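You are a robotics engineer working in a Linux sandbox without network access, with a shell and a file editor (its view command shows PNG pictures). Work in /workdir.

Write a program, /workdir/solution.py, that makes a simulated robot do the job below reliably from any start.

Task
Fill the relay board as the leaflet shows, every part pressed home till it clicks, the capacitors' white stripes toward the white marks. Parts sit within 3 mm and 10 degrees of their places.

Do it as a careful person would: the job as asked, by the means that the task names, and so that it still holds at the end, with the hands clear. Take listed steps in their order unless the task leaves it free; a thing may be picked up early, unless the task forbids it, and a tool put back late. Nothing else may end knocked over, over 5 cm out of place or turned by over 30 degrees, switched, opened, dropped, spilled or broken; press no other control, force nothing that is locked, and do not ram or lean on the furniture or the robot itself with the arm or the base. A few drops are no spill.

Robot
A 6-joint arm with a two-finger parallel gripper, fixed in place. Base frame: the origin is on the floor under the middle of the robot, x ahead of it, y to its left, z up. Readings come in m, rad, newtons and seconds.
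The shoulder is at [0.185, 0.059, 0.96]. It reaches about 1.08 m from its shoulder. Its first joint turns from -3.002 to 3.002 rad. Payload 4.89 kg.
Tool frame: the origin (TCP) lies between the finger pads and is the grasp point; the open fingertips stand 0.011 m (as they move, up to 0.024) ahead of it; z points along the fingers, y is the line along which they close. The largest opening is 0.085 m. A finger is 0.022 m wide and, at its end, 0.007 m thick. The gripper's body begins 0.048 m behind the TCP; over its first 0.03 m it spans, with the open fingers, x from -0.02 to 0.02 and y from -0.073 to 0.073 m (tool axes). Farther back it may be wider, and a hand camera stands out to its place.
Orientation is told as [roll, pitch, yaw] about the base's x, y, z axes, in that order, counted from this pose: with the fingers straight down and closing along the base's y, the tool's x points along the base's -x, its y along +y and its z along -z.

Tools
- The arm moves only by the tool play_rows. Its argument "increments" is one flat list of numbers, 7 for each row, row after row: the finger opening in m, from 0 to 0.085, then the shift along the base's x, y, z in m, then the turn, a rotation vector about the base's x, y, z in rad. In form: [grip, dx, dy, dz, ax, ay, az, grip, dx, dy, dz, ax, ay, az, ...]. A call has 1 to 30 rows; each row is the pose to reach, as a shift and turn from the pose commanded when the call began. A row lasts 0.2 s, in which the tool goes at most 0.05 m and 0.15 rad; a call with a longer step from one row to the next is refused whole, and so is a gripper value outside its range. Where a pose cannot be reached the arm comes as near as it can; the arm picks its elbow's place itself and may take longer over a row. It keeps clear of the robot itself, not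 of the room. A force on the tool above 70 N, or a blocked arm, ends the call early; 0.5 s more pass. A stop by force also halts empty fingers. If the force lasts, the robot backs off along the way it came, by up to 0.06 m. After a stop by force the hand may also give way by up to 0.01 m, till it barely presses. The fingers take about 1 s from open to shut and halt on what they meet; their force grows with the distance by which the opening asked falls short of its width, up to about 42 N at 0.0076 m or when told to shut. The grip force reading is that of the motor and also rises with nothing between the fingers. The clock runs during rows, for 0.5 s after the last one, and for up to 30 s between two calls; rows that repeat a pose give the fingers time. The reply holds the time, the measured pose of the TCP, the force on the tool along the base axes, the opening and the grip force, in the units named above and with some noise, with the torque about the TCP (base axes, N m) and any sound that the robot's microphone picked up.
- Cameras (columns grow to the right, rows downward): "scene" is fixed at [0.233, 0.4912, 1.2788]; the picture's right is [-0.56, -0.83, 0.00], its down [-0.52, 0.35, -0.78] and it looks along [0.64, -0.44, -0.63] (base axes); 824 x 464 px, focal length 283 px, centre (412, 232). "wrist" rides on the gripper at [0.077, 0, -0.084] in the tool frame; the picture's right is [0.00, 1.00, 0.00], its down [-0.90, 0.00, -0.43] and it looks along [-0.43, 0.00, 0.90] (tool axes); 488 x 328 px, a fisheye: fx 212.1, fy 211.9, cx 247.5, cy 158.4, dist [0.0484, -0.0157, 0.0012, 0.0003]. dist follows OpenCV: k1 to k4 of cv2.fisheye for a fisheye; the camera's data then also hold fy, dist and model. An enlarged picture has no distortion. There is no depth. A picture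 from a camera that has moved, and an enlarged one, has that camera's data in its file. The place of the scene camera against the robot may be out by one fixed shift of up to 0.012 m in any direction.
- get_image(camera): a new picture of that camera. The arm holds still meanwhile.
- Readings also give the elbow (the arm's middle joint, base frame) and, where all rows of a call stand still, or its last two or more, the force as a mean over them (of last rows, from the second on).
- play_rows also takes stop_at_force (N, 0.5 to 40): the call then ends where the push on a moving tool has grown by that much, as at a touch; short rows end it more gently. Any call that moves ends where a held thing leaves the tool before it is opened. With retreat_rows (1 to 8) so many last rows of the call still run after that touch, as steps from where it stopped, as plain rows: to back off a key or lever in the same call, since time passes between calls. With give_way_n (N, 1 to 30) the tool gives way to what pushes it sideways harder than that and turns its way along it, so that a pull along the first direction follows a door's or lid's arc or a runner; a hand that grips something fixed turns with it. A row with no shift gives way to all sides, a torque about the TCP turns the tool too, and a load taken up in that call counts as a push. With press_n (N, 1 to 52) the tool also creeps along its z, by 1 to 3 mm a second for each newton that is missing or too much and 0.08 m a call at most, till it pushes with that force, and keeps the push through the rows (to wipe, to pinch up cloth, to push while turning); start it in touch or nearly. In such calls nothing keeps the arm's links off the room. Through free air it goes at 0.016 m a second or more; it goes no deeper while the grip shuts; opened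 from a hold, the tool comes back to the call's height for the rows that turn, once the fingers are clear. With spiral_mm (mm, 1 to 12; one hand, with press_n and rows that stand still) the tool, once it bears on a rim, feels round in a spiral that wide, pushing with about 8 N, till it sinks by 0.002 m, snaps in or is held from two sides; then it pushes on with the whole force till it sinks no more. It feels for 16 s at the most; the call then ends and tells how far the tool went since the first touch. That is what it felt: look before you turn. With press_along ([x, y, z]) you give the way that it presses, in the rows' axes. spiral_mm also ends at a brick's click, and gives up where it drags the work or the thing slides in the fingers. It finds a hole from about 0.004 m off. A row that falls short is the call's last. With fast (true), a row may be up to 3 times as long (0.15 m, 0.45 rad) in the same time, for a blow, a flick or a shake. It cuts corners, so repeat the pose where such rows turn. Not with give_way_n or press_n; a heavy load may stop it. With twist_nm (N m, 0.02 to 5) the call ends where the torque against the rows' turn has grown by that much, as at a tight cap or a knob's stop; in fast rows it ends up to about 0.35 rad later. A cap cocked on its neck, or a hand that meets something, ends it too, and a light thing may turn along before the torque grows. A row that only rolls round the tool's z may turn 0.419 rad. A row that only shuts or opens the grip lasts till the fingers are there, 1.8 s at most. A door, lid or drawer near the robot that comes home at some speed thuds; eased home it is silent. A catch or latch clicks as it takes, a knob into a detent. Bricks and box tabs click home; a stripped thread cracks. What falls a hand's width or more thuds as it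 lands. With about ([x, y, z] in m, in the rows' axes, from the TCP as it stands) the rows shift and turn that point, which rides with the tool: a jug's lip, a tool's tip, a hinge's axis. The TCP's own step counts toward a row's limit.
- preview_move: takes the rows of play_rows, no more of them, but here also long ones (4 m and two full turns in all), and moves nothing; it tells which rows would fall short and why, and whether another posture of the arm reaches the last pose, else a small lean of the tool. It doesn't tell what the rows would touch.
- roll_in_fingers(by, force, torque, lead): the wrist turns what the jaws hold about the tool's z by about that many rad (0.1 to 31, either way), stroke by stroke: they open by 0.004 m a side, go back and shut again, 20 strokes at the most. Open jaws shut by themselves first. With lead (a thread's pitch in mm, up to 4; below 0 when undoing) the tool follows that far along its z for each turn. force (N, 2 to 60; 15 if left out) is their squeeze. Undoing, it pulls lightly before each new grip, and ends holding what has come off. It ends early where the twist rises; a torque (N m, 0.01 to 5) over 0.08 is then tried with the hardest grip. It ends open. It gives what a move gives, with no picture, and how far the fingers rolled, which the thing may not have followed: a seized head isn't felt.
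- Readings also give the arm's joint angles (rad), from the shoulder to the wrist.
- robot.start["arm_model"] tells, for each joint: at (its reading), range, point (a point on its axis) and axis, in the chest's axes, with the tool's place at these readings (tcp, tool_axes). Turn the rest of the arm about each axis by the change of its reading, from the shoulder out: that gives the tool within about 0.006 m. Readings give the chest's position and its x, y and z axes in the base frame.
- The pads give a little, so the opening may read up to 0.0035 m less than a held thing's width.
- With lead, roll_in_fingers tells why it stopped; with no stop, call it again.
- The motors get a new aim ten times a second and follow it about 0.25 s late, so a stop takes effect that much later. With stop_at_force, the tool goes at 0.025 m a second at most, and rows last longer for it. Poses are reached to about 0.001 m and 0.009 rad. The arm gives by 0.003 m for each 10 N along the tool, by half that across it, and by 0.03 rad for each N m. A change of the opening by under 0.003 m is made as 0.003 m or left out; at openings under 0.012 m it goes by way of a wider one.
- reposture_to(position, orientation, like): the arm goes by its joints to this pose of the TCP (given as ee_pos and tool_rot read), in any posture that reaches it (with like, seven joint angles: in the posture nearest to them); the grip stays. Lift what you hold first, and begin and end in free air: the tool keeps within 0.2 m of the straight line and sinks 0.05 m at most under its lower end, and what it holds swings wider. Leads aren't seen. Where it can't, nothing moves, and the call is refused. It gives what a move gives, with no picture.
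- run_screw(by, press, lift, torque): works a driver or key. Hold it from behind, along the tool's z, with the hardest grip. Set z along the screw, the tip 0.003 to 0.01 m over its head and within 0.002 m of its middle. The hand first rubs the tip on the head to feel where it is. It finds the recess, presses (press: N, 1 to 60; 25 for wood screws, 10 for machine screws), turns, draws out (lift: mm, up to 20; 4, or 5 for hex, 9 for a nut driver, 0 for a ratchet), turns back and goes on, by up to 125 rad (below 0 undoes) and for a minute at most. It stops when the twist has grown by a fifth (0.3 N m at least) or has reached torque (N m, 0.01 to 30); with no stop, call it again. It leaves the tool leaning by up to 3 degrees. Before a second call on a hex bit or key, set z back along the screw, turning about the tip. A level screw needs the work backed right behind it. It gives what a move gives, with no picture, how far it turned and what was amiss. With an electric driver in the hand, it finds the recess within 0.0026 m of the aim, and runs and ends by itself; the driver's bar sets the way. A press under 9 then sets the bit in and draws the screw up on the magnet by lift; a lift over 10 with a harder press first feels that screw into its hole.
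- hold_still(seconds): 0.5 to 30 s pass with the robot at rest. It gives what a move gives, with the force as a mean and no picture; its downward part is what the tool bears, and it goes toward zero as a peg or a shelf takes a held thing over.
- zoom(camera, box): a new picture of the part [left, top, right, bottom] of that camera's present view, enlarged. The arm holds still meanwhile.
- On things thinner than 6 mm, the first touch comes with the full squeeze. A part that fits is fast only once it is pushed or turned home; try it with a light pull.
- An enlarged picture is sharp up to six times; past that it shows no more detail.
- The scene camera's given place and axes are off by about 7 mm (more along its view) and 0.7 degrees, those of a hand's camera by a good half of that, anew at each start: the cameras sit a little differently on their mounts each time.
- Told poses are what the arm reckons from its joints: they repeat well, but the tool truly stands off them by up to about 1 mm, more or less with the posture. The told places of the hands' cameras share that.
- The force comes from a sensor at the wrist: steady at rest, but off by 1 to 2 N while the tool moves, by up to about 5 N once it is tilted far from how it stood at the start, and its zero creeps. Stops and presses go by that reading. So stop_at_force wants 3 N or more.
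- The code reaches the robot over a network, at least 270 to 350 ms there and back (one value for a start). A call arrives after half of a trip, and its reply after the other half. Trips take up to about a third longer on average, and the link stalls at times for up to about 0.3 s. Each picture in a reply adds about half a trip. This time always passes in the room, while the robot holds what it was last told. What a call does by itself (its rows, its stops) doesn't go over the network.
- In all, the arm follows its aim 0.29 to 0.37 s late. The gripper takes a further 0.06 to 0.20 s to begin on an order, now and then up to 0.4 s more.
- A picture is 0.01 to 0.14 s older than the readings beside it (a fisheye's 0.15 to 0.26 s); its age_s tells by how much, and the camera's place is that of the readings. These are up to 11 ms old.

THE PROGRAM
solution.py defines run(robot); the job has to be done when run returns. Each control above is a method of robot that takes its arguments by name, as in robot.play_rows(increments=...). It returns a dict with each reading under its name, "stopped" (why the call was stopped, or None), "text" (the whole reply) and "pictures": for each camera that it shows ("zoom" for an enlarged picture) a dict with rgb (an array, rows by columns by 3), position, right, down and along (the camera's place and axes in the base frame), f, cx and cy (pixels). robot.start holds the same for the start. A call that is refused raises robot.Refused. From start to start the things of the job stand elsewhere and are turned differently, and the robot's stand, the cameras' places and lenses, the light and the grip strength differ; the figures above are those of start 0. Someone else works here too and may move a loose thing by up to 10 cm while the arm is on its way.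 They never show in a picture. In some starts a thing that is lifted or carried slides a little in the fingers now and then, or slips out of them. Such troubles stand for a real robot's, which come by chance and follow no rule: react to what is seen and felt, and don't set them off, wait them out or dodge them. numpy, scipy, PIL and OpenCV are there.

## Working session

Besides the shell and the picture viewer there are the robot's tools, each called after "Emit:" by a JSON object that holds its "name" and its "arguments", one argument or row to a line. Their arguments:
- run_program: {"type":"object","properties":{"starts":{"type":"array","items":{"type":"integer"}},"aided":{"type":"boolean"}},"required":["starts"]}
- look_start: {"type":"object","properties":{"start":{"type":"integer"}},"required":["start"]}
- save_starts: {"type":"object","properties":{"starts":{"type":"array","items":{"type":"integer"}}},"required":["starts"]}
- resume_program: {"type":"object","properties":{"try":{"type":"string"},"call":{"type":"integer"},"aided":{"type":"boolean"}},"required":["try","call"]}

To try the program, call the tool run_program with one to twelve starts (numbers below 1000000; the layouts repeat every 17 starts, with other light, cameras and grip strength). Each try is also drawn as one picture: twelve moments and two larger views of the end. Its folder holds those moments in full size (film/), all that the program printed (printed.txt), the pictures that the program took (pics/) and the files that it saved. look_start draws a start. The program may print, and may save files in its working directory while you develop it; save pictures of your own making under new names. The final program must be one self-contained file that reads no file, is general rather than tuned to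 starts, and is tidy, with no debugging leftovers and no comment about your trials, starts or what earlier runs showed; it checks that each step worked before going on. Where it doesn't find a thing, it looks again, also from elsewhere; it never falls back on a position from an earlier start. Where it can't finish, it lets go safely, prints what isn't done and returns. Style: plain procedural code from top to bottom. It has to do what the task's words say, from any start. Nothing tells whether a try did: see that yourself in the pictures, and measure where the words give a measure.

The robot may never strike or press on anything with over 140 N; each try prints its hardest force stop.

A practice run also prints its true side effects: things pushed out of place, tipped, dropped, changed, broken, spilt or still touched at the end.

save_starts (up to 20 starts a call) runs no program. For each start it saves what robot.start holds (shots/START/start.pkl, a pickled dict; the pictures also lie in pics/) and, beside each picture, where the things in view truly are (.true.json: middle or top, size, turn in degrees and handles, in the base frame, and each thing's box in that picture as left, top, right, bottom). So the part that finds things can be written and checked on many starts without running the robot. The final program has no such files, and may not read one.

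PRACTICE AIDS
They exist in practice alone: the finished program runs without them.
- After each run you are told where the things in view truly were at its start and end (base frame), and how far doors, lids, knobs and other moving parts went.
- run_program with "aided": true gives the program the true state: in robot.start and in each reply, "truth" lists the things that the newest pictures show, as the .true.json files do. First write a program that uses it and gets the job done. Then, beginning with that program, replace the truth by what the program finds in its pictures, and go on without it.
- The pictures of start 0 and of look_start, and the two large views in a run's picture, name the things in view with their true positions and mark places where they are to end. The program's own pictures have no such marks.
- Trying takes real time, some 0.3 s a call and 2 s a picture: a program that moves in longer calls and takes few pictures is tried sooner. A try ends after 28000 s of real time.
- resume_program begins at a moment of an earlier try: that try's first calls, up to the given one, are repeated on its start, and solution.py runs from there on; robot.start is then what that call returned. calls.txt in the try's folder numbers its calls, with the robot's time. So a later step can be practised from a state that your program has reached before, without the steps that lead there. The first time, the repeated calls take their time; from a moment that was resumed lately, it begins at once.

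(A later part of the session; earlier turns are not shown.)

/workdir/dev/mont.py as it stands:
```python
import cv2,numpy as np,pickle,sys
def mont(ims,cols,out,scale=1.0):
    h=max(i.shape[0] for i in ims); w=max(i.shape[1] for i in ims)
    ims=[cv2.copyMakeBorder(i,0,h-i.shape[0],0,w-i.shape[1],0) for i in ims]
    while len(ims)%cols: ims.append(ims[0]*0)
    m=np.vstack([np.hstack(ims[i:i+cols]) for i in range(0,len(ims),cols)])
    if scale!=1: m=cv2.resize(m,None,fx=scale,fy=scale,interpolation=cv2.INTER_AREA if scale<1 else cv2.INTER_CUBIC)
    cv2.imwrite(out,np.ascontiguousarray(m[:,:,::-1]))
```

```bash
cd /workdir; cat src/k_handle.py src/l_main.py; cat dev/dbg.py dev/build.sh dev/ed.py dev/only.py dev/f.sh
```

```text
# ---------------------------------------------------------------- picking up and setting down

def between_pads(hold, part):
    """The pose in the tool's frame that closing pads give to a part: centred, and square to them."""
    true = nearest_side(part, hold[1, :3])
    middle = pad_face(part, true)[1]
    squared = pose(axes=hold[:3, :3] @ turn(np.cross(true, hold[1, :3])))
    return shifted(squared, apply(hold, middle) * (X + Z) - apply(squared, middle))


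def way_out(part, heights):
    """The shortest level shift after which nothing is above the held part."""
    shifts = np.array([far * slanted(a * DEG, np.pi / 2) for far in (0, 4, 8, 12, 17, 23) for a in range(0, 360, 15)])
    free = above(heights[0], apply(part.at, part.skin) + shifts[:, None]) > -3
    free &= has_room(pose(1.5 * Z + arm.aim[:3, 3], arm.aim[:3, :3]) + [pose(s) - pose() for s in shifts], arm.width,
                     heights, margin=0)
    return shifts[free.argmax()]


def come_over(part, leg):
    """Bring the fingers over a part and see that it still lies there. Gives the pose to go down to."""
    arm.opening = leg.opening
    travel(shifted(part.at @ leg.grip, 45 * way_up(part.at @ leg.grip)), clear_heights(), rest=3)
    if leg.kind != "drag":
        view = picture(middle_of(part), part.form.radius + 18)
        others = in_the_way(things(but=part), middle_of(part), part.form.radius + 5, [view])
        seen = refine(part.form, part.at, [view], (2.1, 1.4, 1, 0.7), FIRM, others)
        share = edge_support(part.form, seen, [view], others)[0]
        note("before grip", share, twist_between(part.at, seen) * [1, 1, 1, 57, 57, 57], at=seen)  #DBG
        if share < 0.33:
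            raise Trouble("it is no longer where it was")
        part.at = seen
    return part.at @ leg.grip


def let_go(opening):
    """Open the fingers, and draw them off upward."""
    if arm.held:
        arm.held.at, arm.held = arm.tool @ arm.hold, None
    if opening != arm.opening:
        set_fingers(opening)
    move(shifted(arm.aim, 40 * way_up(arm.aim)), 15, 0)


def pick_up(part, leg, heights):
    target = come_over(part, leg)
    if feel(target, 5, start=shifted(target, 38 * way_up(target))):
        note("touched", arm.tool[2, 3] - target[2, 3], arm.force)  #DBG
        if distance(arm.aim, target) > 4:
            let_go(leg.opening)
            raise Trouble("a finger came down on something")
        move(shifted(arm.aim, 0.5 * way_up(target)))
    set_fingers(0)
    note("gripped", leg.width, arm.width, arm.force, twist_between(target, arm.tool) * [1, 1, 1, 57, 57, 57])  #DBG
    if not -4.5 < arm.width - leg.width < 2.5:
        let_go(leg.opening)
        raise Trouble("the fingers didn't close on it")
    arm.held, arm.hold, arm.taken_at = part, between_pads(inverse(arm.tool) @ part.at, part), arm.tool
    out = way_out(part, heights)
    if out.any() and abs(part.at[2, 2]) < 0.7:
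        note("way out", out)  #DBG
        feel(shifted(arm.aim, out + 0.5 * Z), 8)
        arm.taken_at = arm.tool


def put_down(tool):
    """Lower the held part from above this tool pose until it rests, and let it go."""
    travel(shifted(tool, 12 * Z), clear_heights())
    feel(shifted(tool, -4 * Z), 4, 3)
    note("laid", arm.tool[2, 3] - tool[2, 3], arm.force)  #DBG
    let_go(arm.width + 8)


def drag(part, leg):
    """Slide a part over the table under the closed fingertips."""
    target = come_over(part, leg)
    touched = feel(shifted(target, -6 * Z), 4, 3, shifted(target, 38 * Z))
    note("drag touch", touched, arm.tool[2, 3] - target[2, 3], arm.force)  #DBG
    if touched and distance(arm.aim, target) < 7:
        start = shifted(arm.aim, -2 * Z)
        feel(shifted(start, (leg.goal - part.at)[:3, 3]), 20, 5, start)
        note("dragged", (arm.tool - start)[:3, 3], arm.force)  #DBG
        part.at = shifted(part.at, (arm.tool - start)[:3, 3] * (X + Y))
    move(shifted(arm.aim, 40 * Z), 15, 0)


# ---------------------------------------------------------------- setting a part in

def hold_give(view, slide, spin, sight):
    """Stiffness of a held part against sliding and turning between the pads, and against moving along the sight."""
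    across = np.outer(arm.hold[1, :3], arm.hold[1, :3])
    toward = unit(apply(inverse(arm.tool @ arm.hold), view.camera[:3, 3]) - arm.held.middle)
    return np.block([[slide * np.eye(3) + 2 * across + sight * np.outer(toward, toward), 0 * across],
                     [0 * across, 3e4 * (np.eye(3) - across) + spin * across]])


def slid_fit(view, shifts, degrees):
    """The best fit of the held part from poses to which it may have slid between the pads, with its support."""
    form, prior, pads, fits = arm.held.form, arm.tool @ arm.hold, (fingertip(arm.width) - 8) * Z, []
    for x, z, a in np.array(np.meshgrid(shifts, shifts, degrees)).reshape(3, -1).T:
        at = arm.tool @ pose(pads + [x, 0, z], turn(Y * a * DEG)) @ pose(-pads) @ arm.hold
        at = refine(form, at, [view], (1.9, 1.3, 0.8, 0.5, 0.4), hold_give(view, 0.05, 200, 0), prior=prior)
        fits.append((edge_support(form, at, [view], reach=0.6)[0] - 0.003 * angle(at, prior) / DEG, at))
    return max(fits, key=lambda fit: fit[0])


def check_hold(doubt):
    """Look at the held part. It is taken to have slid if that fits the picture better by more than the doubt."""
    part = arm.held
    view = picture(apply(arm.tool @ arm.hold, part.middle), part.form.radius + 10)
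    at = refine(part.form, arm.tool @ arm.hold, [view], (1, 0.6, 0.4), hold_give(view, 2, 4500, 5))
    support = edge_support(part.form, at, [view], reach=0.6)[0]
    trail = [support]  #DBG
    for enough, shifts, degrees in ((0.62, (-2, 2), (-5, 0, 5)), (0.45, (-5, 0, 5), (-20, -10, 0, 10, 20))):
        if support < enough:
            better, slid = slid_fit(view, shifts, degrees)
            trail += [better]  #DBG
            if better > support + doubt:
                support, at = better, slid
    if part.name == "capacitor":
        at = striped(part, at, [view], [], hold_give(view, 2, 4500, 5))[0]
    note("hold", np.array(trail), twist_between(arm.tool @ arm.hold, at) * [1, 1, 1, 57, 57, 57], at=at)  #DBG
    if support < 0.25:
        raise Trouble("it doesn't sit in the fingers as it should")
    arm.hold = inverse(arm.tool) @ at


def check_host(form, at, goal):
    """Fit the board or a foam block to a view taken from close above a goal on it."""
    view, give = picture(goal[:3, 3], 75), np.diag([0.5] * 3 + [3e5, 3e5, 2e4])
    others = [*((p.coarse, p.at) for p in world.parts if p.at is not None and p is not arm.held
                and distance(p.at, arm.tool) < 200), (arm.held.coarse, arm.tool @ arm.hold)]
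    for wide in ((), (7, 5, 3)):
        seen = refine(form, at, [view], (*wide, 2, 1.4, 1, 0.7, 0.5), give, others)
        support = edge_support(form, seen, [view], others, 0.6)[0]
        note("host", support, twist_between(at, seen) * [1, 1, 1, 1000, 1000, 1000], at=seen)  #DBG
        if support > 0.3:
            return seen
    raise Trouble("its place isn't where it was")


def line_up(part, leg, doubt):
    """Bring the held part over its goal and look at both. Gives the goal as it is seen from there."""
    side = None if leg.kind == "socket" else part.pockets[0][0]
    form, host = (BOARD, world.board) if side is None else (FOAMS[side], world.foams[side])
    hover = shifted(leg.goal, (part.depth + 8) * Z) @ inverse(arm.hold)
    if distance(arm.aim, hover) < 30 and angle(arm.aim, hover) < 0.3:
        move(hover, 10, 3)
    else:
        travel(hover, clear_heights(), rest=3)
    check_hold(doubt)
    seen = check_host(form, host, leg.goal)
    goal = seen @ inverse(host) @ leg.goal
    if side is not None:
        world.foams[side], leg.goal = seen, goal
    elif distance(goal, leg.goal) > 2.5:
        shift_board(seen)
        leg.goal = goal
    if not has_room((shifted(goal, 2 * Z) @ inverse(arm.hold))[None], arm.width, height_map(things(but=part)), 0, 0)[0]:
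        raise Trouble("as it sits in the fingers there is no room to set it in")
    return goal


def gap_to(goal):
    """How far the held part stands above its goal."""
    return (arm.tool @ arm.hold)[2, 3] - goal[2, 3]


def press(part, goal, force):
    """Push the held part down into its socket, harder once it has entered. Gives whether it clicked."""
    clicks, tool = arm.clicks, goal @ inverse(arm.hold)
    try:
        feel(shifted(tool, -(4 + part.push / 5) * Z), part.push, 2.5, shifted(tool, (part.depth + 3) * Z))
        note("pushed", apply(inverse(goal), (arm.tool @ arm.hold)[:3, 3]), arm.force, arm.clicks - clicks)  #DBG
        if arm.clicks == clicks and gap_to(goal) < part.depth - 2:
            feel(shifted(arm.aim, (tool[2, 3] - 13 - arm.aim[2, 3]) * Z), force, 1.5)
            note("pushed hard", apply(inverse(goal), (arm.tool @ arm.hold)[:3, 3]), arm.force, arm.clicks - clicks)  #DBG
    finally:
        if arm.clicks > clicks:
            part.at, part.home = goal, True
    return part.home


def set_in(part, leg):
    """Push the held part into its socket till it clicks, or into a pocket of the foam, and let it go."""
    bottomed = 0
    for attempt, aside in enumerate((0, 0, 0.9, -0.9)):
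        goal = line_up(part, leg, 0.02 if attempt else 0.1)
        aimed = shifted(goal, aside * np.cross((goal @ inverse(arm.hold))[:3, 1], Z))
        if leg.kind == "socket":
            done = press(part, aimed, 38 if attempt else 30)
        else:
            tool = aimed @ inverse(arm.hold)
            feel(shifted(tool, -2 * Z), 6, 2.5, shifted(tool, (part.depth + 3) * Z))
            note("pushed", apply(inverse(goal), (arm.tool @ arm.hold)[:3, 3]), arm.force, 0)  #DBG
            done = gap_to(goal) < part.depth / 2
        gap, strain = gap_to(goal), max(0, arm.tool[2, 3] - arm.aim[2, 3])
        if done:
            if strain > 2:
                move(shifted(arm.aim, strain * Z), 5, 0)
            let_go(arm.width + 8)
            part.at = goal
            return
        stuck = feel(shifted(arm.aim, (strain + part.depth + 5 - gap) * Z), 25 + 3 * strain)
        note("lifted", stuck, arm.force)  #DBG
        if stuck:
            let_go(arm.width + 8)
            raise Trouble("it sticks in its socket without having clicked")
        bottomed += gap < 2
        if bottomed and not part.pockets and (bottomed > 1 or part.name == "heat sink"):
            arm.hold = arm.hold @ part.ways[1]
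            raise Trouble("it doesn't click; it may be upside down")
    raise Trouble("it didn't go in")


# ---------------------------------------------------------------- the job

def next_leg(part, heights):
    """Plan a part's next leg; with grips that have failed before if there is no other."""
    leg = plan(part, heights)
    if leg is None and part.bad_grips:
        part.bad_grips = []
        leg = plan(part, heights)
    if leg is None:
        raise Trouble("there is no room for a grip")
    note("LEG", part.name, leg.kind, np.arccos(-leg.grip[2, 2]) / DEG, leg.grip[2, 0] < -0.1, leg.opening - getattr(leg, "width", 0))  #DBG
    return leg


def fit_part(part):
    """Take a part from where it lies to its socket, by as many legs as that needs."""
    in_pocket = False
    for _ in range(6):
        if not in_pocket and (part.at is None or not examine(part)):
            search(part)
        heights = height_map(things(but=part))
        leg = next_leg(part, heights)
        in_pocket, grip = leg.kind == "pocket", part.at @ leg.grip
        try:
            if leg.kind == "drag":
                drag(part, leg)
                continue
            pick_up(part, leg, heights)
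            if leg.kind == "table":
                put_down(leg.goal @ inverse(arm.hold))
            else:
                set_in(part, leg)
        except Trouble:
            part.bad_grips += [grip] * (part.at is not None)
            raise
        if part.home:
            return
    raise Trouble("no way to its socket was found")


def put_back():
    """Lay what is still in the fingers where it came from, or else on what lies under the hand."""
    for way in (lambda: put_down(arm.taken_at), withdraw, lambda: put_down(arm.taken_at),
                lambda: feel(shifted(arm.aim, -130 * Z), 4) or feel(shifted(arm.aim, -130 * Z), 4),
                lambda: let_go(arm.width + 8)):
        try:
            if arm.held:
                way()
        except Trouble as trouble:
            note("put back", trouble)  #DBG
            continue


def try_part(part):
    """One go at a part. It leaves the fingers empty and the hand in free air."""
    try:
        fit_part(part)
    except Trouble as trouble:
        note("TROUBLE", part.name, trouble, at=None)  #DBG
        part.trouble = str(trouble)
        put_back()
        withdraw()


def do_step(parts, passes):
    """Fit these parts, with a new look over the table before each further pass."""
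    for number in range(passes):
        missing = [part for part in parts if not part.home]
        if missing and number:
            note("LOOK AGAIN")  #DBG
            look_again()
        for part in missing:
            covers_too_soon = part.name == "fuse cover" and not all(p.home for p in world.parts if p.step < part.step <= p.step + 1)
            for _ in range(3):
                if not part.home and not covers_too_soon:
                    try_part(part)


def run(robot):
    arm.robot = robot
    take(robot.start)
    arm.aim, arm.shoulder = arm.tool, 1000 * np.array(robot.start["chest position"]) + 60 * X
    world.parts = leaflet_parts()
    try:
        find_board()
        find_loose_things(world.scan)
        world.first_places = [(part.coarse, part.at) for part in loose_parts()]
        note("survey", [part.name for part in world.parts if part.at is None], at=None)  #DBG
        for step in sorted({part.step for part in world.parts}):
            do_step([part for part in world.parts if part.step == step], 3)
        do_step(world.parts, 2)
        withdraw()
    except Trouble as trouble:
        print(f"Stopped: {trouble}.")
    for part in world.parts:
        if not part.home:
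            print(f"Not done: the {part.name} isn't in its socket ({part.trouble}).")


# ---- development only
import pickle as _pk, time as _tm, traceback as _tb
np.set_printoptions(precision=2, suppress=True, linewidth=200, floatmode='fixed')
_D = Record(calls=0, t=0, log=[], views=[], file=None, t0=0)
def note(*a, **k):
    txt = ' '.join(f'{x:.2f}' if isinstance(x, (float, np.floating)) else str(x).replace('  ', ' ').replace('  ', ' ').replace('[ ', '[') for x in a)
    _D.file.write(f'{_D.calls} {txt}\n'); _D.file.flush()
    if k or a[0] == 'LEG':
        _D.log.append(dict(k, txt=txt, call=_D.calls, nviews=len(_D.views), hold=arm.hold, tool=arm.tool, state=_state()))
def _state():
    return dict(table=world.table, board=world.board, foams=list(world.foams), leaflet=world.leaflet, mount=cameras.mount, white=dict(cameras.white), aim=arm.aim, opening=arm.opening,
                held=next((i for i, p in enumerate(world.parts) if p is arm.held), None), parts=[(p.at, p.last_seen, p.home) for p in world.parts])
_KNOWN = {'stopped','text','t','ee_pos','tool_rot','wrist_force','wrist_torque','gripper_width','finger_force','joint angles','elbow','pictures','truth','chest position','chest axes','arm_model','mean force',"joints allow a turn about the tool's z of"}
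class _Robot:
    def __init__(s, r): s.r = r; s.start = r.start; s.Refused = r.Refused
    def __getattr__(s, name):
        def call(**k):
            _D.calls += 1; r = getattr(s.r, name)(**k); _D.last = f"{r.get('t', 0) - _D.t:.1f}s {r.get('stopped')} " + str({a: b for a, b in r.items() if a not in _KNOWN}); _D.t = r.get('t', _D.t); _D.joints = r.get('joint angles'); _D.truth = r.get('truth')
            if r.get('heard'): note('heard', r['heard'])
            if r.get('stopped') and 'as much as was asked' not in r['stopped']: note('stopped', r['stopped'][:150])
            return r
        return call
_D.cpu, _D.real, _has_room = 330, 2400, has_room
def has_room(*a, **k):
    if _tm.process_time() > _D.cpu or _tm.time() - _D.t0 > _D.real: raise RuntimeError('watchdog')
    return _has_room(*a, **k)
_picture, _run = picture, run
def picture(point, radius):
    v = _picture(point, radius); _D.views.append(dict(call=_D.calls, tool=v.tool, f=v.f, centre=v.centre, width=arm.width, truth=_D.truth)); return v
def run(robot):
    _D.file = open('log.txt', 'w'); _D.t0 = _tm.time(); c0 = _tm.process_time()
    try: _run(_Robot(robot))
    except Exception: print(_tb.format_exc()[-700:])
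    finally:
        _pk.dump(dict(log=_D.log, views=_D.views, state=_state()), open('log.pkl', 'wb'))
        import resource; print(f'sim {_D.t:.0f}s real {_tm.time()-_D.t0:.0f}s cpu {_tm.process_time()-c0:.0f}s calls {_D.calls} mem {resource.getrusage(0).ru_maxrss//1024}')
#!/bin/bash
# build.sh dbg | final
cd /workdir
if [ "$1" = final ]; then cat src/*.py | grep -v '#DBG' > solution.py; else cat src/*.py dev/dbg.py $2 > solution.py; fi
python3 -m py_compile solution.py && rm -rf __pycache__ && wc -l solution.py
def sub(f,a,b,n=1):
    s=open(f).read(); assert s.count(a)>=1,(f,a); assert n==0 or s.count(a)==n,(f,a,s.count(a)); open(f,'w').write(s.replace(a,b))
def between(f,a,b,new):
    s=open(f).read(); i=s.index(a); j=s.index(b,i) if b else len(s); open(f,'w').write(s[:i]+new+s[j:])
_fit_part = fit_part
def fit_part(part):
    import os
    k = int(''.join(c for c in os.getcwd().split('start')[-1] if c.isdigit()) or 0) if 'start' in os.getcwd() else int(abs(world.board[1, 3]) * 7) 
    i = next(i for i, p in enumerate(world.parts) if p is part)
    if i in ((0, 4, 10, 13, 15), (1, 5, 11, 12, 16), (2, 9, 14, 17))[k % 3]: _fit_part(part)
#!/bin/bash
# f.sh RUN START from to [exclude regex]
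awk -v a=$3 -v b=$4 '$1>=a && $1<=b' /workdir/runs/$1_start$2/log.txt | grep -vE "${5:-host|heard snap}" | cut -c1-${6:-125}
```

```bash
cd /workdir; cat runs/01[456]_start*/log.txt | grep -E "heard|stopped" | cut -d' ' -f2- | sed 's/[0-9.]\+/N/g' | sort | uniq -c | sort -rn | head -20; grep -B8 -A8 "pop" runs/016_start*/log.txt | cut -c1-170 | head -60; cat dev/t15.py dev/t41.py
```

```text
    236 heard snap
      7 stopped stopped in row N: the held thing left the tool; the commanded pose is now the measured one
      1 heard thud
      1 heard pop
runs/016_start16/log.txt-453 examine capacitor 2 1.41 0.20 0.83
runs/016_start16/log.txt-453 LEG capacitor socket 55.00 False 12.00
runs/016_start16/log.txt-456 before grip 0.83 [0.38 0.19 -0.13 0.16 0.01 -0.12]
runs/016_start16/log.txt-458 gripped 25.10 25.00 [-1.47 -1.43 -0.77] [0.05 -0.23 -0.20 -0.13 -0.21 0.20]
runs/016_start16/log.txt-461 hold [0.64] [0.26 -0.13 -0.07 0.06 -0.07 -0.00]
runs/016_start16/log.txt-462 host 0.66 [-0.09 -0.17 0.15 -0.08 -0.06 0.89]
runs/016_start16/log.txt-463 heard snap
runs/016_start16/log.txt-463 pushed [-0.65 -0.08 1.38] [0.90 0.40 -8.60] 1
runs/016_start16/log.txt:464 heard pop
runs/016_start16/log.txt-470 examine timer 2 1.01 0.19 0.69
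runs/016_start16/log.txt-470 LEG timer pocket 55.00 False 12.00
runs/016_start16/log.txt-473 before grip 0.84 [-0.04 0.66 -0.65 -0.47 -0.12 -0.06]
runs/016_start16/log.txt-475 gripped 50.00 49.90 [-0.12 -1.43 0.83] [-0.95 -0.35 -0.31 0.03 -0.13 -0.23]
runs/016_start16/log.txt-478 hold [0.55 0.65] [0.15 0.20 -0.09 0.31 0.01 -0.04]
runs/016_start16/log.txt-479 host 0.65 [-0.20 0.32 -0.01 -0.02 0.06 -1.95]
runs/016_start16/log.txt-480 pushed [-0.12 -0.25 -0.08] [1.90 -1.30 3.70] 0
runs/016_start16/log.txt-482 LEG timer socket 0.00 False 12.00
# planner over all layouts, with surveyed poses
from t4 import *
def note(*a,**k): pass
def desc(part,kind,leg):
    if kind=='drag': return f'DRAG{(inverse(world.board)@leg.goal)[:2,3]-(inverse(world.board)@part.at)[:2,3]}lean{np.arccos(-(part.at@leg.grip)[2,2]*.9999)/DEG:.0f}'
    g=leg.grip; lean=np.arccos(-g[2,2])/DEG
    return kind[0]+(f'{lean:.0f}' if kind!='table' else ('L' if abs(g[2,1])>.5 else ''))+('c' if g[2,0]<-.1 and kind!='table' else '')+('~' if kind=='table' and np.abs(g[:3,1]).max()<.995 and not part.barrel else '')+('!' if leg.opening-leg.width<8 else '')
for s in map(int,sys.argv[1:]):
    world.board,world.leaflet,world.foams,ats=pickle.load(open(f'dev/world{s}.pkl','rb')); world.table=world.board; world.parts=leaflet_parts(); t0=time.time(); out=[]
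    for p,at in zip(world.parts,ats): p.at=at
    for p in world.parts:
        o=[]; t1=time.time()
        if p.at is None: out.append('none'); continue
        for k in range(4):
            leg=plan(p,height_map(things(but=p))); kind=leg and leg.kind
            if kind is None: o.append('FAIL:'+p.name); p.at=world.board@p.socket; break
            o.append(desc(p,kind,leg)); p.at=leg.goal
            if kind=='socket': break
        out.append('>'.join(o)+(f'({time.time()-t1:.0f}s)' if time.time()-t1>4 else ''))
    print(s,' '.join(out),f'{time.time()-t0:.0f}s',flush=True)
from lib import *
def why(tools,opening,H,margin=0.13):
    r,links=arm_links(tools,margin); l=above(H[2],links)>55
    f=np.all([above(H[0],carried(g,FINGER_POINTS[1]))>1.3 for g in finger_poses(tools,opening)],0); h=above(H[1],carried(tools,HAND_POINTS[1]))>6
    return dict(n=len(tools),reach=r.sum(),rf=(r&f).sum(),rfh=(r&f&h).sum(),rfl=(r&f&l).sum(),all=(r&f&h&l).sum())
if __name__=='__main__':
  ims=[]
  for s,name in ((6,'examine fuse cover'),(5,'examine yellow')):
    L=loadrun(f'016_start{s}'); e=event(L,'LEG',event(L,name)['call']); setstate(e['state']); p=next(q for q in world.parts if q.name in e['txt'])
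    H=height_map(things(but=p)); G=grips(p,p.at); print(p.name,(inverse(world.table)@p.at).round(2)[:3],middle_of(p))
    for m in (0.13,0): print(why(p.at@G.tools,G.widths+6,H,m))
    ims+=[draw(getview(L,i),[(p.coarse,p.at),(LEAFLET,world.leaflet)]) for i in range(e['nviews']-2,e['nviews'])]
  mont([cv2.resize(i,(330,330)) for i in ims],4,'v/a.png')
```

```bash
cd /workdir; cat dev/lib.py dev/ve.py; cat dev/t40.py; grep -hE "pushed" runs/016_start{4,10}/log.txt | cut -c1-110 | head -70
```

```text
import sys,glob,pickle,time,json; sys.path.insert(0,'/workdir/dev')
from mont import mont
for _f in sorted(glob.glob('/workdir/src/*.py')): exec(compile(open(_f).read(),_f,'exec'),globals())
np.set_printoptions(precision=2,suppress=True,linewidth=170)
def oldview(p,cal=np.zeros(6)):
    cam=pose(np.array(p['position'])*1e3,Rotation.from_matrix(np.array([p['right'],p['down'],p['along']]).T).as_matrix())
    tool=pose(np.array(p['ee_pos'])*1e3,Rotation.from_euler('xyz',p['tool_rot']).as_matrix()@np.diag([-1.,1,-1]))
    return Record(rgb=p['rgb'],smooth=cv2.GaussianBlur(p['rgb'].astype(np.float32),(0,0),0.8),told=cam,camera=nudged(cam,cal),f=p['f'],centre=np.array([p['cx'],p['cy']])-0.5,hand=[],tool=tool,opening=p['grip']*1e3,tag=p['tag'])
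CAL0=np.array([-3.77,-0.16,4.88,-8.89e-3,8.14e-3,0.68e-3])
def draw(view,things,crop=None,size=None,gain=True):
    im=view.rgb.astype(np.float32); k=1; o=np.zeros(2)
    if crop is not None:
        c,d=project(view,np.array(crop[0],float)); h=crop[1]*view.f/d; k=size/(2*h); o=c-h
        im=cv2.warpAffine(im,np.array([[k,0,-o[0]*k],[0,k,-o[1]*k]]),(size,size),flags=cv2.INTER_CUBIC)
    if gain: im=im*min(3,230/max(np.percentile(im,98),1))
    im=np.ascontiguousarray(np.clip(im,0,255).astype(np.uint8))
    for form,at in things:
        i,P,_,_,_=seen_edges(form,apply(inverse(at),view.camera[:3,3]))
        for u in (project(view,apply(at,P))[0]-o)*k: cv2.circle(im,(int(u[0]*16),int(u[1]*16)),12,(0,255,255),-1,cv2.LINE_AA,4)
    return im
def measure(make,x0,insts,reaches=(2,1.5,1,0.7,0.5,0.4,0.4),freeviews=0.1,fixpose=False,step=1.5):
    """insts: list of [pose,views]; fits dims + poses + small per-view camera corrections"""
    names=list(x0); x=np.array([x0[n] for n in names],float)
    for reach in reaches:
        form=shape(make(**dict(zip(names,x))),step); Fs=[]
        for j in range(len(x)):
            for e in (1e-4,-1e-4):
                y=x.copy(); y[j]+=e; g=shape(make(**dict(zip(names,y))),step)
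                if len(g.edges)==len(form.edges): break
            Fs.append((g.edges-form.edges)/e)
        nv=sum(len(i[1]) for i in insts); n=len(x)+6*len(insts)+6*nv; R=[];E=[];W=[]; c=len(x)+6*len(insts); pull=np.zeros(n); cs=[]
        for ii,(at,views) in enumerate(insts):
            for v in views:
                if not hasattr(v,'cam0'): v.cam0=v.camera.copy()
                pull[c:c+6]=twist_between(v.camera,v.cam0); cs.append((v,c))
                m=match_edges(form,at,v,reach)
                if m:
                    i,_,_,out,_=seen_edges(form,apply(inverse(at),v.camera[:3,3])); out=out[np.searchsorted(i,m.index)]
                    nl=m.normal@at[:3,:3]; r=np.zeros((len(nl),n))
                    for j,F in enumerate(Fs): r[:,j]=((F[m.index,:3]+F[m.index,12:13]*out)*nl).sum(1)
                    r[:,len(x)+6*ii:len(x)+6*ii+6]=np.c_[nl,np.cross(m.local,nl)]
                    nc=m.normal@v.camera[:3,:3]; pc=apply(inverse(v.camera),m.world)
                    r[:,c:c+6]=-np.c_[nc,np.cross(pc,nc)]
                    R.append(r);E.append(m.error);W.append(m.weight)
                c+=6
        R=np.vstack(R);E=np.concatenate(E);W=np.concatenate(W)
        K=np.diag(np.r_[np.full(len(x),0.3),np.tile([1e-2]*3+[1]*3,len(insts))*(1e9 if fixpose else 1),np.tile(np.r_[[1]*3,[2e5]*3]*(0.5/freeviews)**2,nv)])
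        s=solve(R,E,W,0.5*reach,K,pull); x+=s[:len(x)]
        for ii in range(len(insts)): insts[ii][0]=nudged(insts[ii][0],s[len(x)+6*ii:len(x)+6*ii+6])
        for v,c in cs: v.camera=nudged(v.camera,s[c:c+6])
    print(' '.join(f'{a}={b:.2f}' for a,b in zip(names,x)),'| med',np.median(abs(E[W>.3])).round(3))
    return dict(zip(names,x)),shape(make(**dict(zip(names,x))),step)
def mkview(p,err=np.eye(4),source='wrist'):
    v=oldview(p); v.camera=v.told@err; v.maps={}; v.source=source
    if source=='wrist': v.hand=[(shape(fingers(v.opening),99),v.tool)]
    return v
def startview(s):
    p=dict(pickle.load(open(f'/workdir/shots/{s}/start.pkl','rb'))['pictures']['scene'],ee_pos=[0,0,0],tool_rot=[0,0,0],grip=0,tag='scene'); return mkview(p,source='scene')
def tiles(s,tags=('tile','first')): return [mkview(p) for p in pickle.load(open(glob.glob(f'/workdir/runs/00[67]_start{s}/log.pkl')[0],'rb')) if p['tag'] in tags and p['rgb'].shape[0]==488]
def unslim(d,err):
    v=Record(**d); v.smooth=cv2.GaussianBlur(v.rgb.astype(np.float32),(0,0),0.8); v.camera=v.told@err; v.maps={}; return v
def rundir(s): return f'/workdir/runs/{"009" if s<8 else "010"}_start{s}'
def survey(s):
    L=pickle.load(open(rundir(s)+'/log.pkl','rb')); cameras.white=L['white']; cameras.error=L['error']; cameras.mount=L['mount']
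    world.board=world.table=L['board']; world.leaflet=L['leaflet']; world.foams=[None,None]; world.parts=leaflet_parts()
    return [unslim(d,L['error']) for d in L['V']],[unslim(d,L['error']) for d in L['C']]
arm.shoulder=np.array([60,0,960.])
def unslim2(d):
    v=Record(**d); v.smooth=cv2.GaussianBlur(v.rgb.astype(np.float32),(0,0),0.8); v.camera=v.tool@cameras.mount; v.maps={}; return v
def closeups(s):
    L=pickle.load(open(sorted(glob.glob(f'/workdir/runs/011_start{s}/log.pkl'))[-1],'rb')); cameras.white=L['white']; cameras.mount=L['mount']
    world.board=L['board']; world.leaflet=L['leaflet']; world.foams=L['foams']; world.parts=leaflet_parts()
    for p,(at,sc,lead,vs),first in zip(world.parts,L['parts'],L['first']): p.at,p.score,p.lead,p.raw,p.first=at,sc,lead,vs,first
    return L
def note(*a,**k): pass
def loadrun(name):
    L=pickle.load(open(f'/workdir/runs/{name}/log.pkl','rb')); L['name']=name; L['pics']=sorted(glob.glob(f'/workdir/runs/{name}/pics/*_zoom.png'),key=lambda f:int(f.split('/')[-1].split('_')[0])); setstate(L['state']); return L
def setstate(S):
    if not world.parts: world.parts=leaflet_parts()
    world.board,world.foams,world.leaflet,cameras.mount,cameras.white=S['board'],S['foams'],S['leaflet'],S['mount'],S['white']; world.table=S.get('table',S['board'])
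    for p,(at,ex,home) in zip(world.parts,S['parts']): p.at,p.last_seen,p.home=at,ex,home
    arm.held=None if S['held'] is None else world.parts[S['held']]; arm.aim=S['aim']; arm.opening=S['opening']
def getview(L,i):
    d=L['views'][i]; rgb=cv2.imread(L['pics'][i])[...,::-1].copy()
    return Record(rgb=rgb,smooth=cv2.GaussianBlur(rgb.astype(np.float32),(0,0),0.8),camera=d['tool']@cameras.mount,tool=d['tool'],f=d['f'],centre=d['centre'],source='wrist',maps={},hand=[(FINGER,a) for a in finger_poses(d['tool'],d['width'])],width=d['width'])
def label(im,t): cv2.putText(im,t,(3,14),0,0.45,(255,255,0),1,cv2.LINE_AA); return im
TNAMES={'clear fuse cover':'fuse cover','gold heat sink':'heat sink','purple capacitor':'capacitor','cream timer module':'timer','two-way terminal plug':'2-way plug','three-way terminal plug':'3-way plug','four-way terminal plug':'4-way plug','small red knob':'red knob','small white knob':'white knob'}
def truth_of(L,i,p,near):
    T=[t for t in L['views'][i].get('truth') or [] if TNAMES.get(t['name'],t['name'])==p.name]
    return min(T,key=lambda t:np.linalg.norm(np.array(t['centre'])*1e3-near)) if T else None
def holds(run,starts=(0,1,2,3,5,6,9,16)):
    for s in starts:
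        L=loadrun(f'{run}_start{s}'); first=False
        for e in L['log']:
            if e['txt'].startswith('LEG'): first=True; leg=e['txt']
            if e['txt'].startswith('hold'):
                setstate(e['state']); e['first'],e['leg'],e['s']=first,leg,s; first=False; yield L,e,arm.held
def event(L,start,call=0): return next(e for e in L['log'] if e['call']>=call and e['txt'].startswith(start))
# ve.py RUN start:call ... -> the views of that examine with the fit (refit if 'r' appended)
from lib import *
ims=[]
for a in sys.argv[2:]:
    s,c=a.rstrip('r').split(':'); L=loadrun(f'{sys.argv[1]}_start{s}'); e=event(L,'examine',int(c)); setstate(e['state'])
    p=next(p for p in world.parts if p.at is not None and np.allclose(p.at,e['at'])); n=int(e['txt'].split()[-4]); V=[getview(L,i) for i in range(e['nviews']-n,e['nviews'])]
    if a[-1]=='r': print(np.array(fit_closely(p,V)))
    t=truth_of(L,e['nviews']-1,p,middle_of(p)); print(a,t and (t['centre'],t['yaw'],t['tilt']),apply(p.at,p.form.middle),p.at[2,:3])
    for v in V: ims.append(label(draw(v,[(p.coarse,p.at)],(middle_of(p),p.form.radius+16),280),a+' '+p.name))
mont(ims,4,'/workdir/v/a.png')
# final heights of fuses vs the way they were pushed
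from lib import *
for s in map(int,sys.argv[2:]):
    L=loadrun(f'{sys.argv[1]}_start{s}'); lines=[l.split() for l in open(f'runs/{sys.argv[1]}_start{s}/log.txt')]
    for p in world.parts[4:8]:
        name=None; out=[]
        for w in lines:
            if w[1]=='LEG': name=' '.join(w[2:-4]); leg=w[-3:-1]
            if name==p.name and w[1]=='pushed': out=[leg,' '.join(w[1:])]; call=int(w[0])
        if not out: continue
        zs=[t['centre'][2] for v in L['views'] if v['call']>call for t in v['truth'] or [] if t['name']==p.name]
        print(s,p.name,*out,[int(z*1000+.5) for i,z in enumerate(zs) if i==0 or z!=zs[i-1]])
63 pushed [0.21 0.05 1.96] [0.40 -0.80 -5.50] 0
64 pushed hard [0.29 -0.01 0.38] [-7.90 1.40 25.10] 1
95 pushed [0.16 -0.06 0.63] [1.00 -1.10 -8.40] 1
113 pushed [0.27 0.08 0.42] [1.80 0.30 -7.20] 1
142 pushed [-0.10 -0.40 0.78] [1.30 -1.20 -8.20] 1
175 pushed [0.16 -0.16 -0.29] [2.00 1.00 1.50] 1
191 pushed [0.23 -0.09 1.44] [0.00 0.40 -6.50] 1
221 pushed [0.34 0.26 0.22] [0.20 0.80 0.90] 1
238 pushed [0.62 -0.15 1.03] [0.00 -1.10 -7.10] 1
254 pushed [0.18 0.29 0.42] [-1.00 0.50 1.00] 1
294 pushed [-0.19 -0.05 0.35] [-1.10 -0.10 -1.60] 1
324 pushed [0.10 -0.02 -0.19] [-6.20 3.00 23.80] 1
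340 pushed [-0.14 0.01 -0.32] [-5.60 2.90 23.70] 1
361 pushed [0.01 0.32 -1.76] [-0.10 -1.50 -1.30] 0
372 pushed [0.29 0.29 -0.68] [-4.10 0.90 15.40] 1
387 pushed [0.30 -0.20 1.15] [-1.20 -0.20 0.50] 1
403 pushed [0.27 -0.00 0.90] [-0.70 0.00 -1.70] 1
418 pushed [-0.15 -0.81 -0.29] [-0.80 -1.30 -0.10] 1
434 pushed [0.23 -0.04 0.12] [1.30 3.40 3.60] 1
449 pushed [-0.26 -0.17 -0.06] [-0.30 -1.80 -0.20] 1
46 pushed [0.48 -0.09 2.06] [2.50 -0.30 -8.00] 1
62 pushed [0.12 -0.47 1.55] [1.70 -0.90 -5.90] 1
77 pushed [0.47 -0.21 2.07] [0.80 -0.40 -5.70] 0
78 pushed hard [0.26 -0.26 0.44] [-2.60 1.20 -0.10] 1
94 pushed [0.32 -0.44 1.44] [2.40 -1.20 -8.70] 1
123 pushed [0.28 -0.05 0.05] [2.30 -0.20 -0.20] 1
153 pushed [-0.25 0.19 1.38] [1.10 0.30 -6.90] 1
169 pushed [-0.03 0.28 0.98] [1.30 -0.70 -7.30] 1
201 pushed [0.25 0.37 0.83] [-0.20 0.00 1.60] 1
217 pushed [0.38 -0.33 0.59] [-2.30 0.80 0.10] 1
234 pushed [-0.15 -0.19 0.77] [0.70 -0.40 0.10] 1
268 pushed [-0.03 0.11 0.01] [0.00 -0.70 2.10] 1
283 pushed [0.06 0.70 0.04] [2.80 -1.10 21.20] 1
311 pushed [0.03 0.04 0.24] [1.30 -0.60 -0.70] 0
323 pushed [0.18 0.05 -0.34] [-1.20 -0.40 1.40] 1
339 pushed [0.14 -0.45 0.78] [-0.30 -1.60 -1.10] 1
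354 pushed [0.32 -0.32 1.30] [-0.50 -1.20 -1.30] 1
386 pushed [0.12 -0.64 -0.22] [-0.20 -0.60 -0.30] 1
403 pushed [-0.13 -0.28 -0.20] [-1.30 0.50 2.90] 1
419 pushed [-0.04 -0.56 -0.01] [1.00 -1.10 0.10] 1
```

```bash
cd /workdir; export OMP_NUM_THREADS=1 OPENBLAS_NUM_THREADS=1; cd dev; cd ..; python3 dev/t41.py; python3 dev/t15.py 5 6 9
```

```text
fuse cover [[  -0.34   -0.94   -0.   -285.11]
 [   0.94   -0.34   -0.    317.51]
 [   0.     -0.      1.      0.  ]] [968.1  414.38 758.19]
{'n': 1392, 'reach': np.int64(139), 'rf': np.int64(55), 'rfh': np.int64(0), 'rfl': np.int64(55), 'all': np.int64(0)}
{'n': 1392, 'reach': np.int64(153), 'rf': np.int64(69), 'rfh': np.int64(0), 'rfl': np.int64(69), 'all': np.int64(0)}
yellow fuse [[   0.     -0.73    0.69 -271.74]
 [   0.     -0.69   -0.73  288.58]
 [   1.      0.     -0.      4.5 ]] [1031.25  344.29  744.9 ]
{'n': 3978, 'reach': np.int64(850), 'rf': np.int64(0), 'rfh': np.int64(0), 'rfl': np.int64(0), 'all': np.int64(0)}
{'n': 3978, 'reach': np.int64(902), 'rf': np.int64(0), 'rfh': np.int64(0), 'rfl': np.int64(0), 'all': np.int64(0)}
5 tL>s50 tL>s50 s55 s55 DRAG[ -71.38 -123.64]lean38>s50c(7s) s55! s45c s50 s0 t>s50 s55 s55 p55>s0 s0 s0 s45 s45 s50 14s
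6 s50 s55 t>s50 t>s50 tL>s50 tL>s50 s45c t>s50 DRAG[-19.   -70.91]lean30>s15c(7s) s55 s50 s50 p55>s0 s0 s0 tL!>s45c s45 t>p55>s0(4s) 21s
9 s55 t>s50 tL>s50 tL!>s50 s55 tL>s50 s55 s55 s30 t>s50 s50 tL>s55c(5s) t>p50>s0(5s) s0 s0 DRAG[   0.   -142.76]lean1>s55c(14s) s45 s45 32s
```

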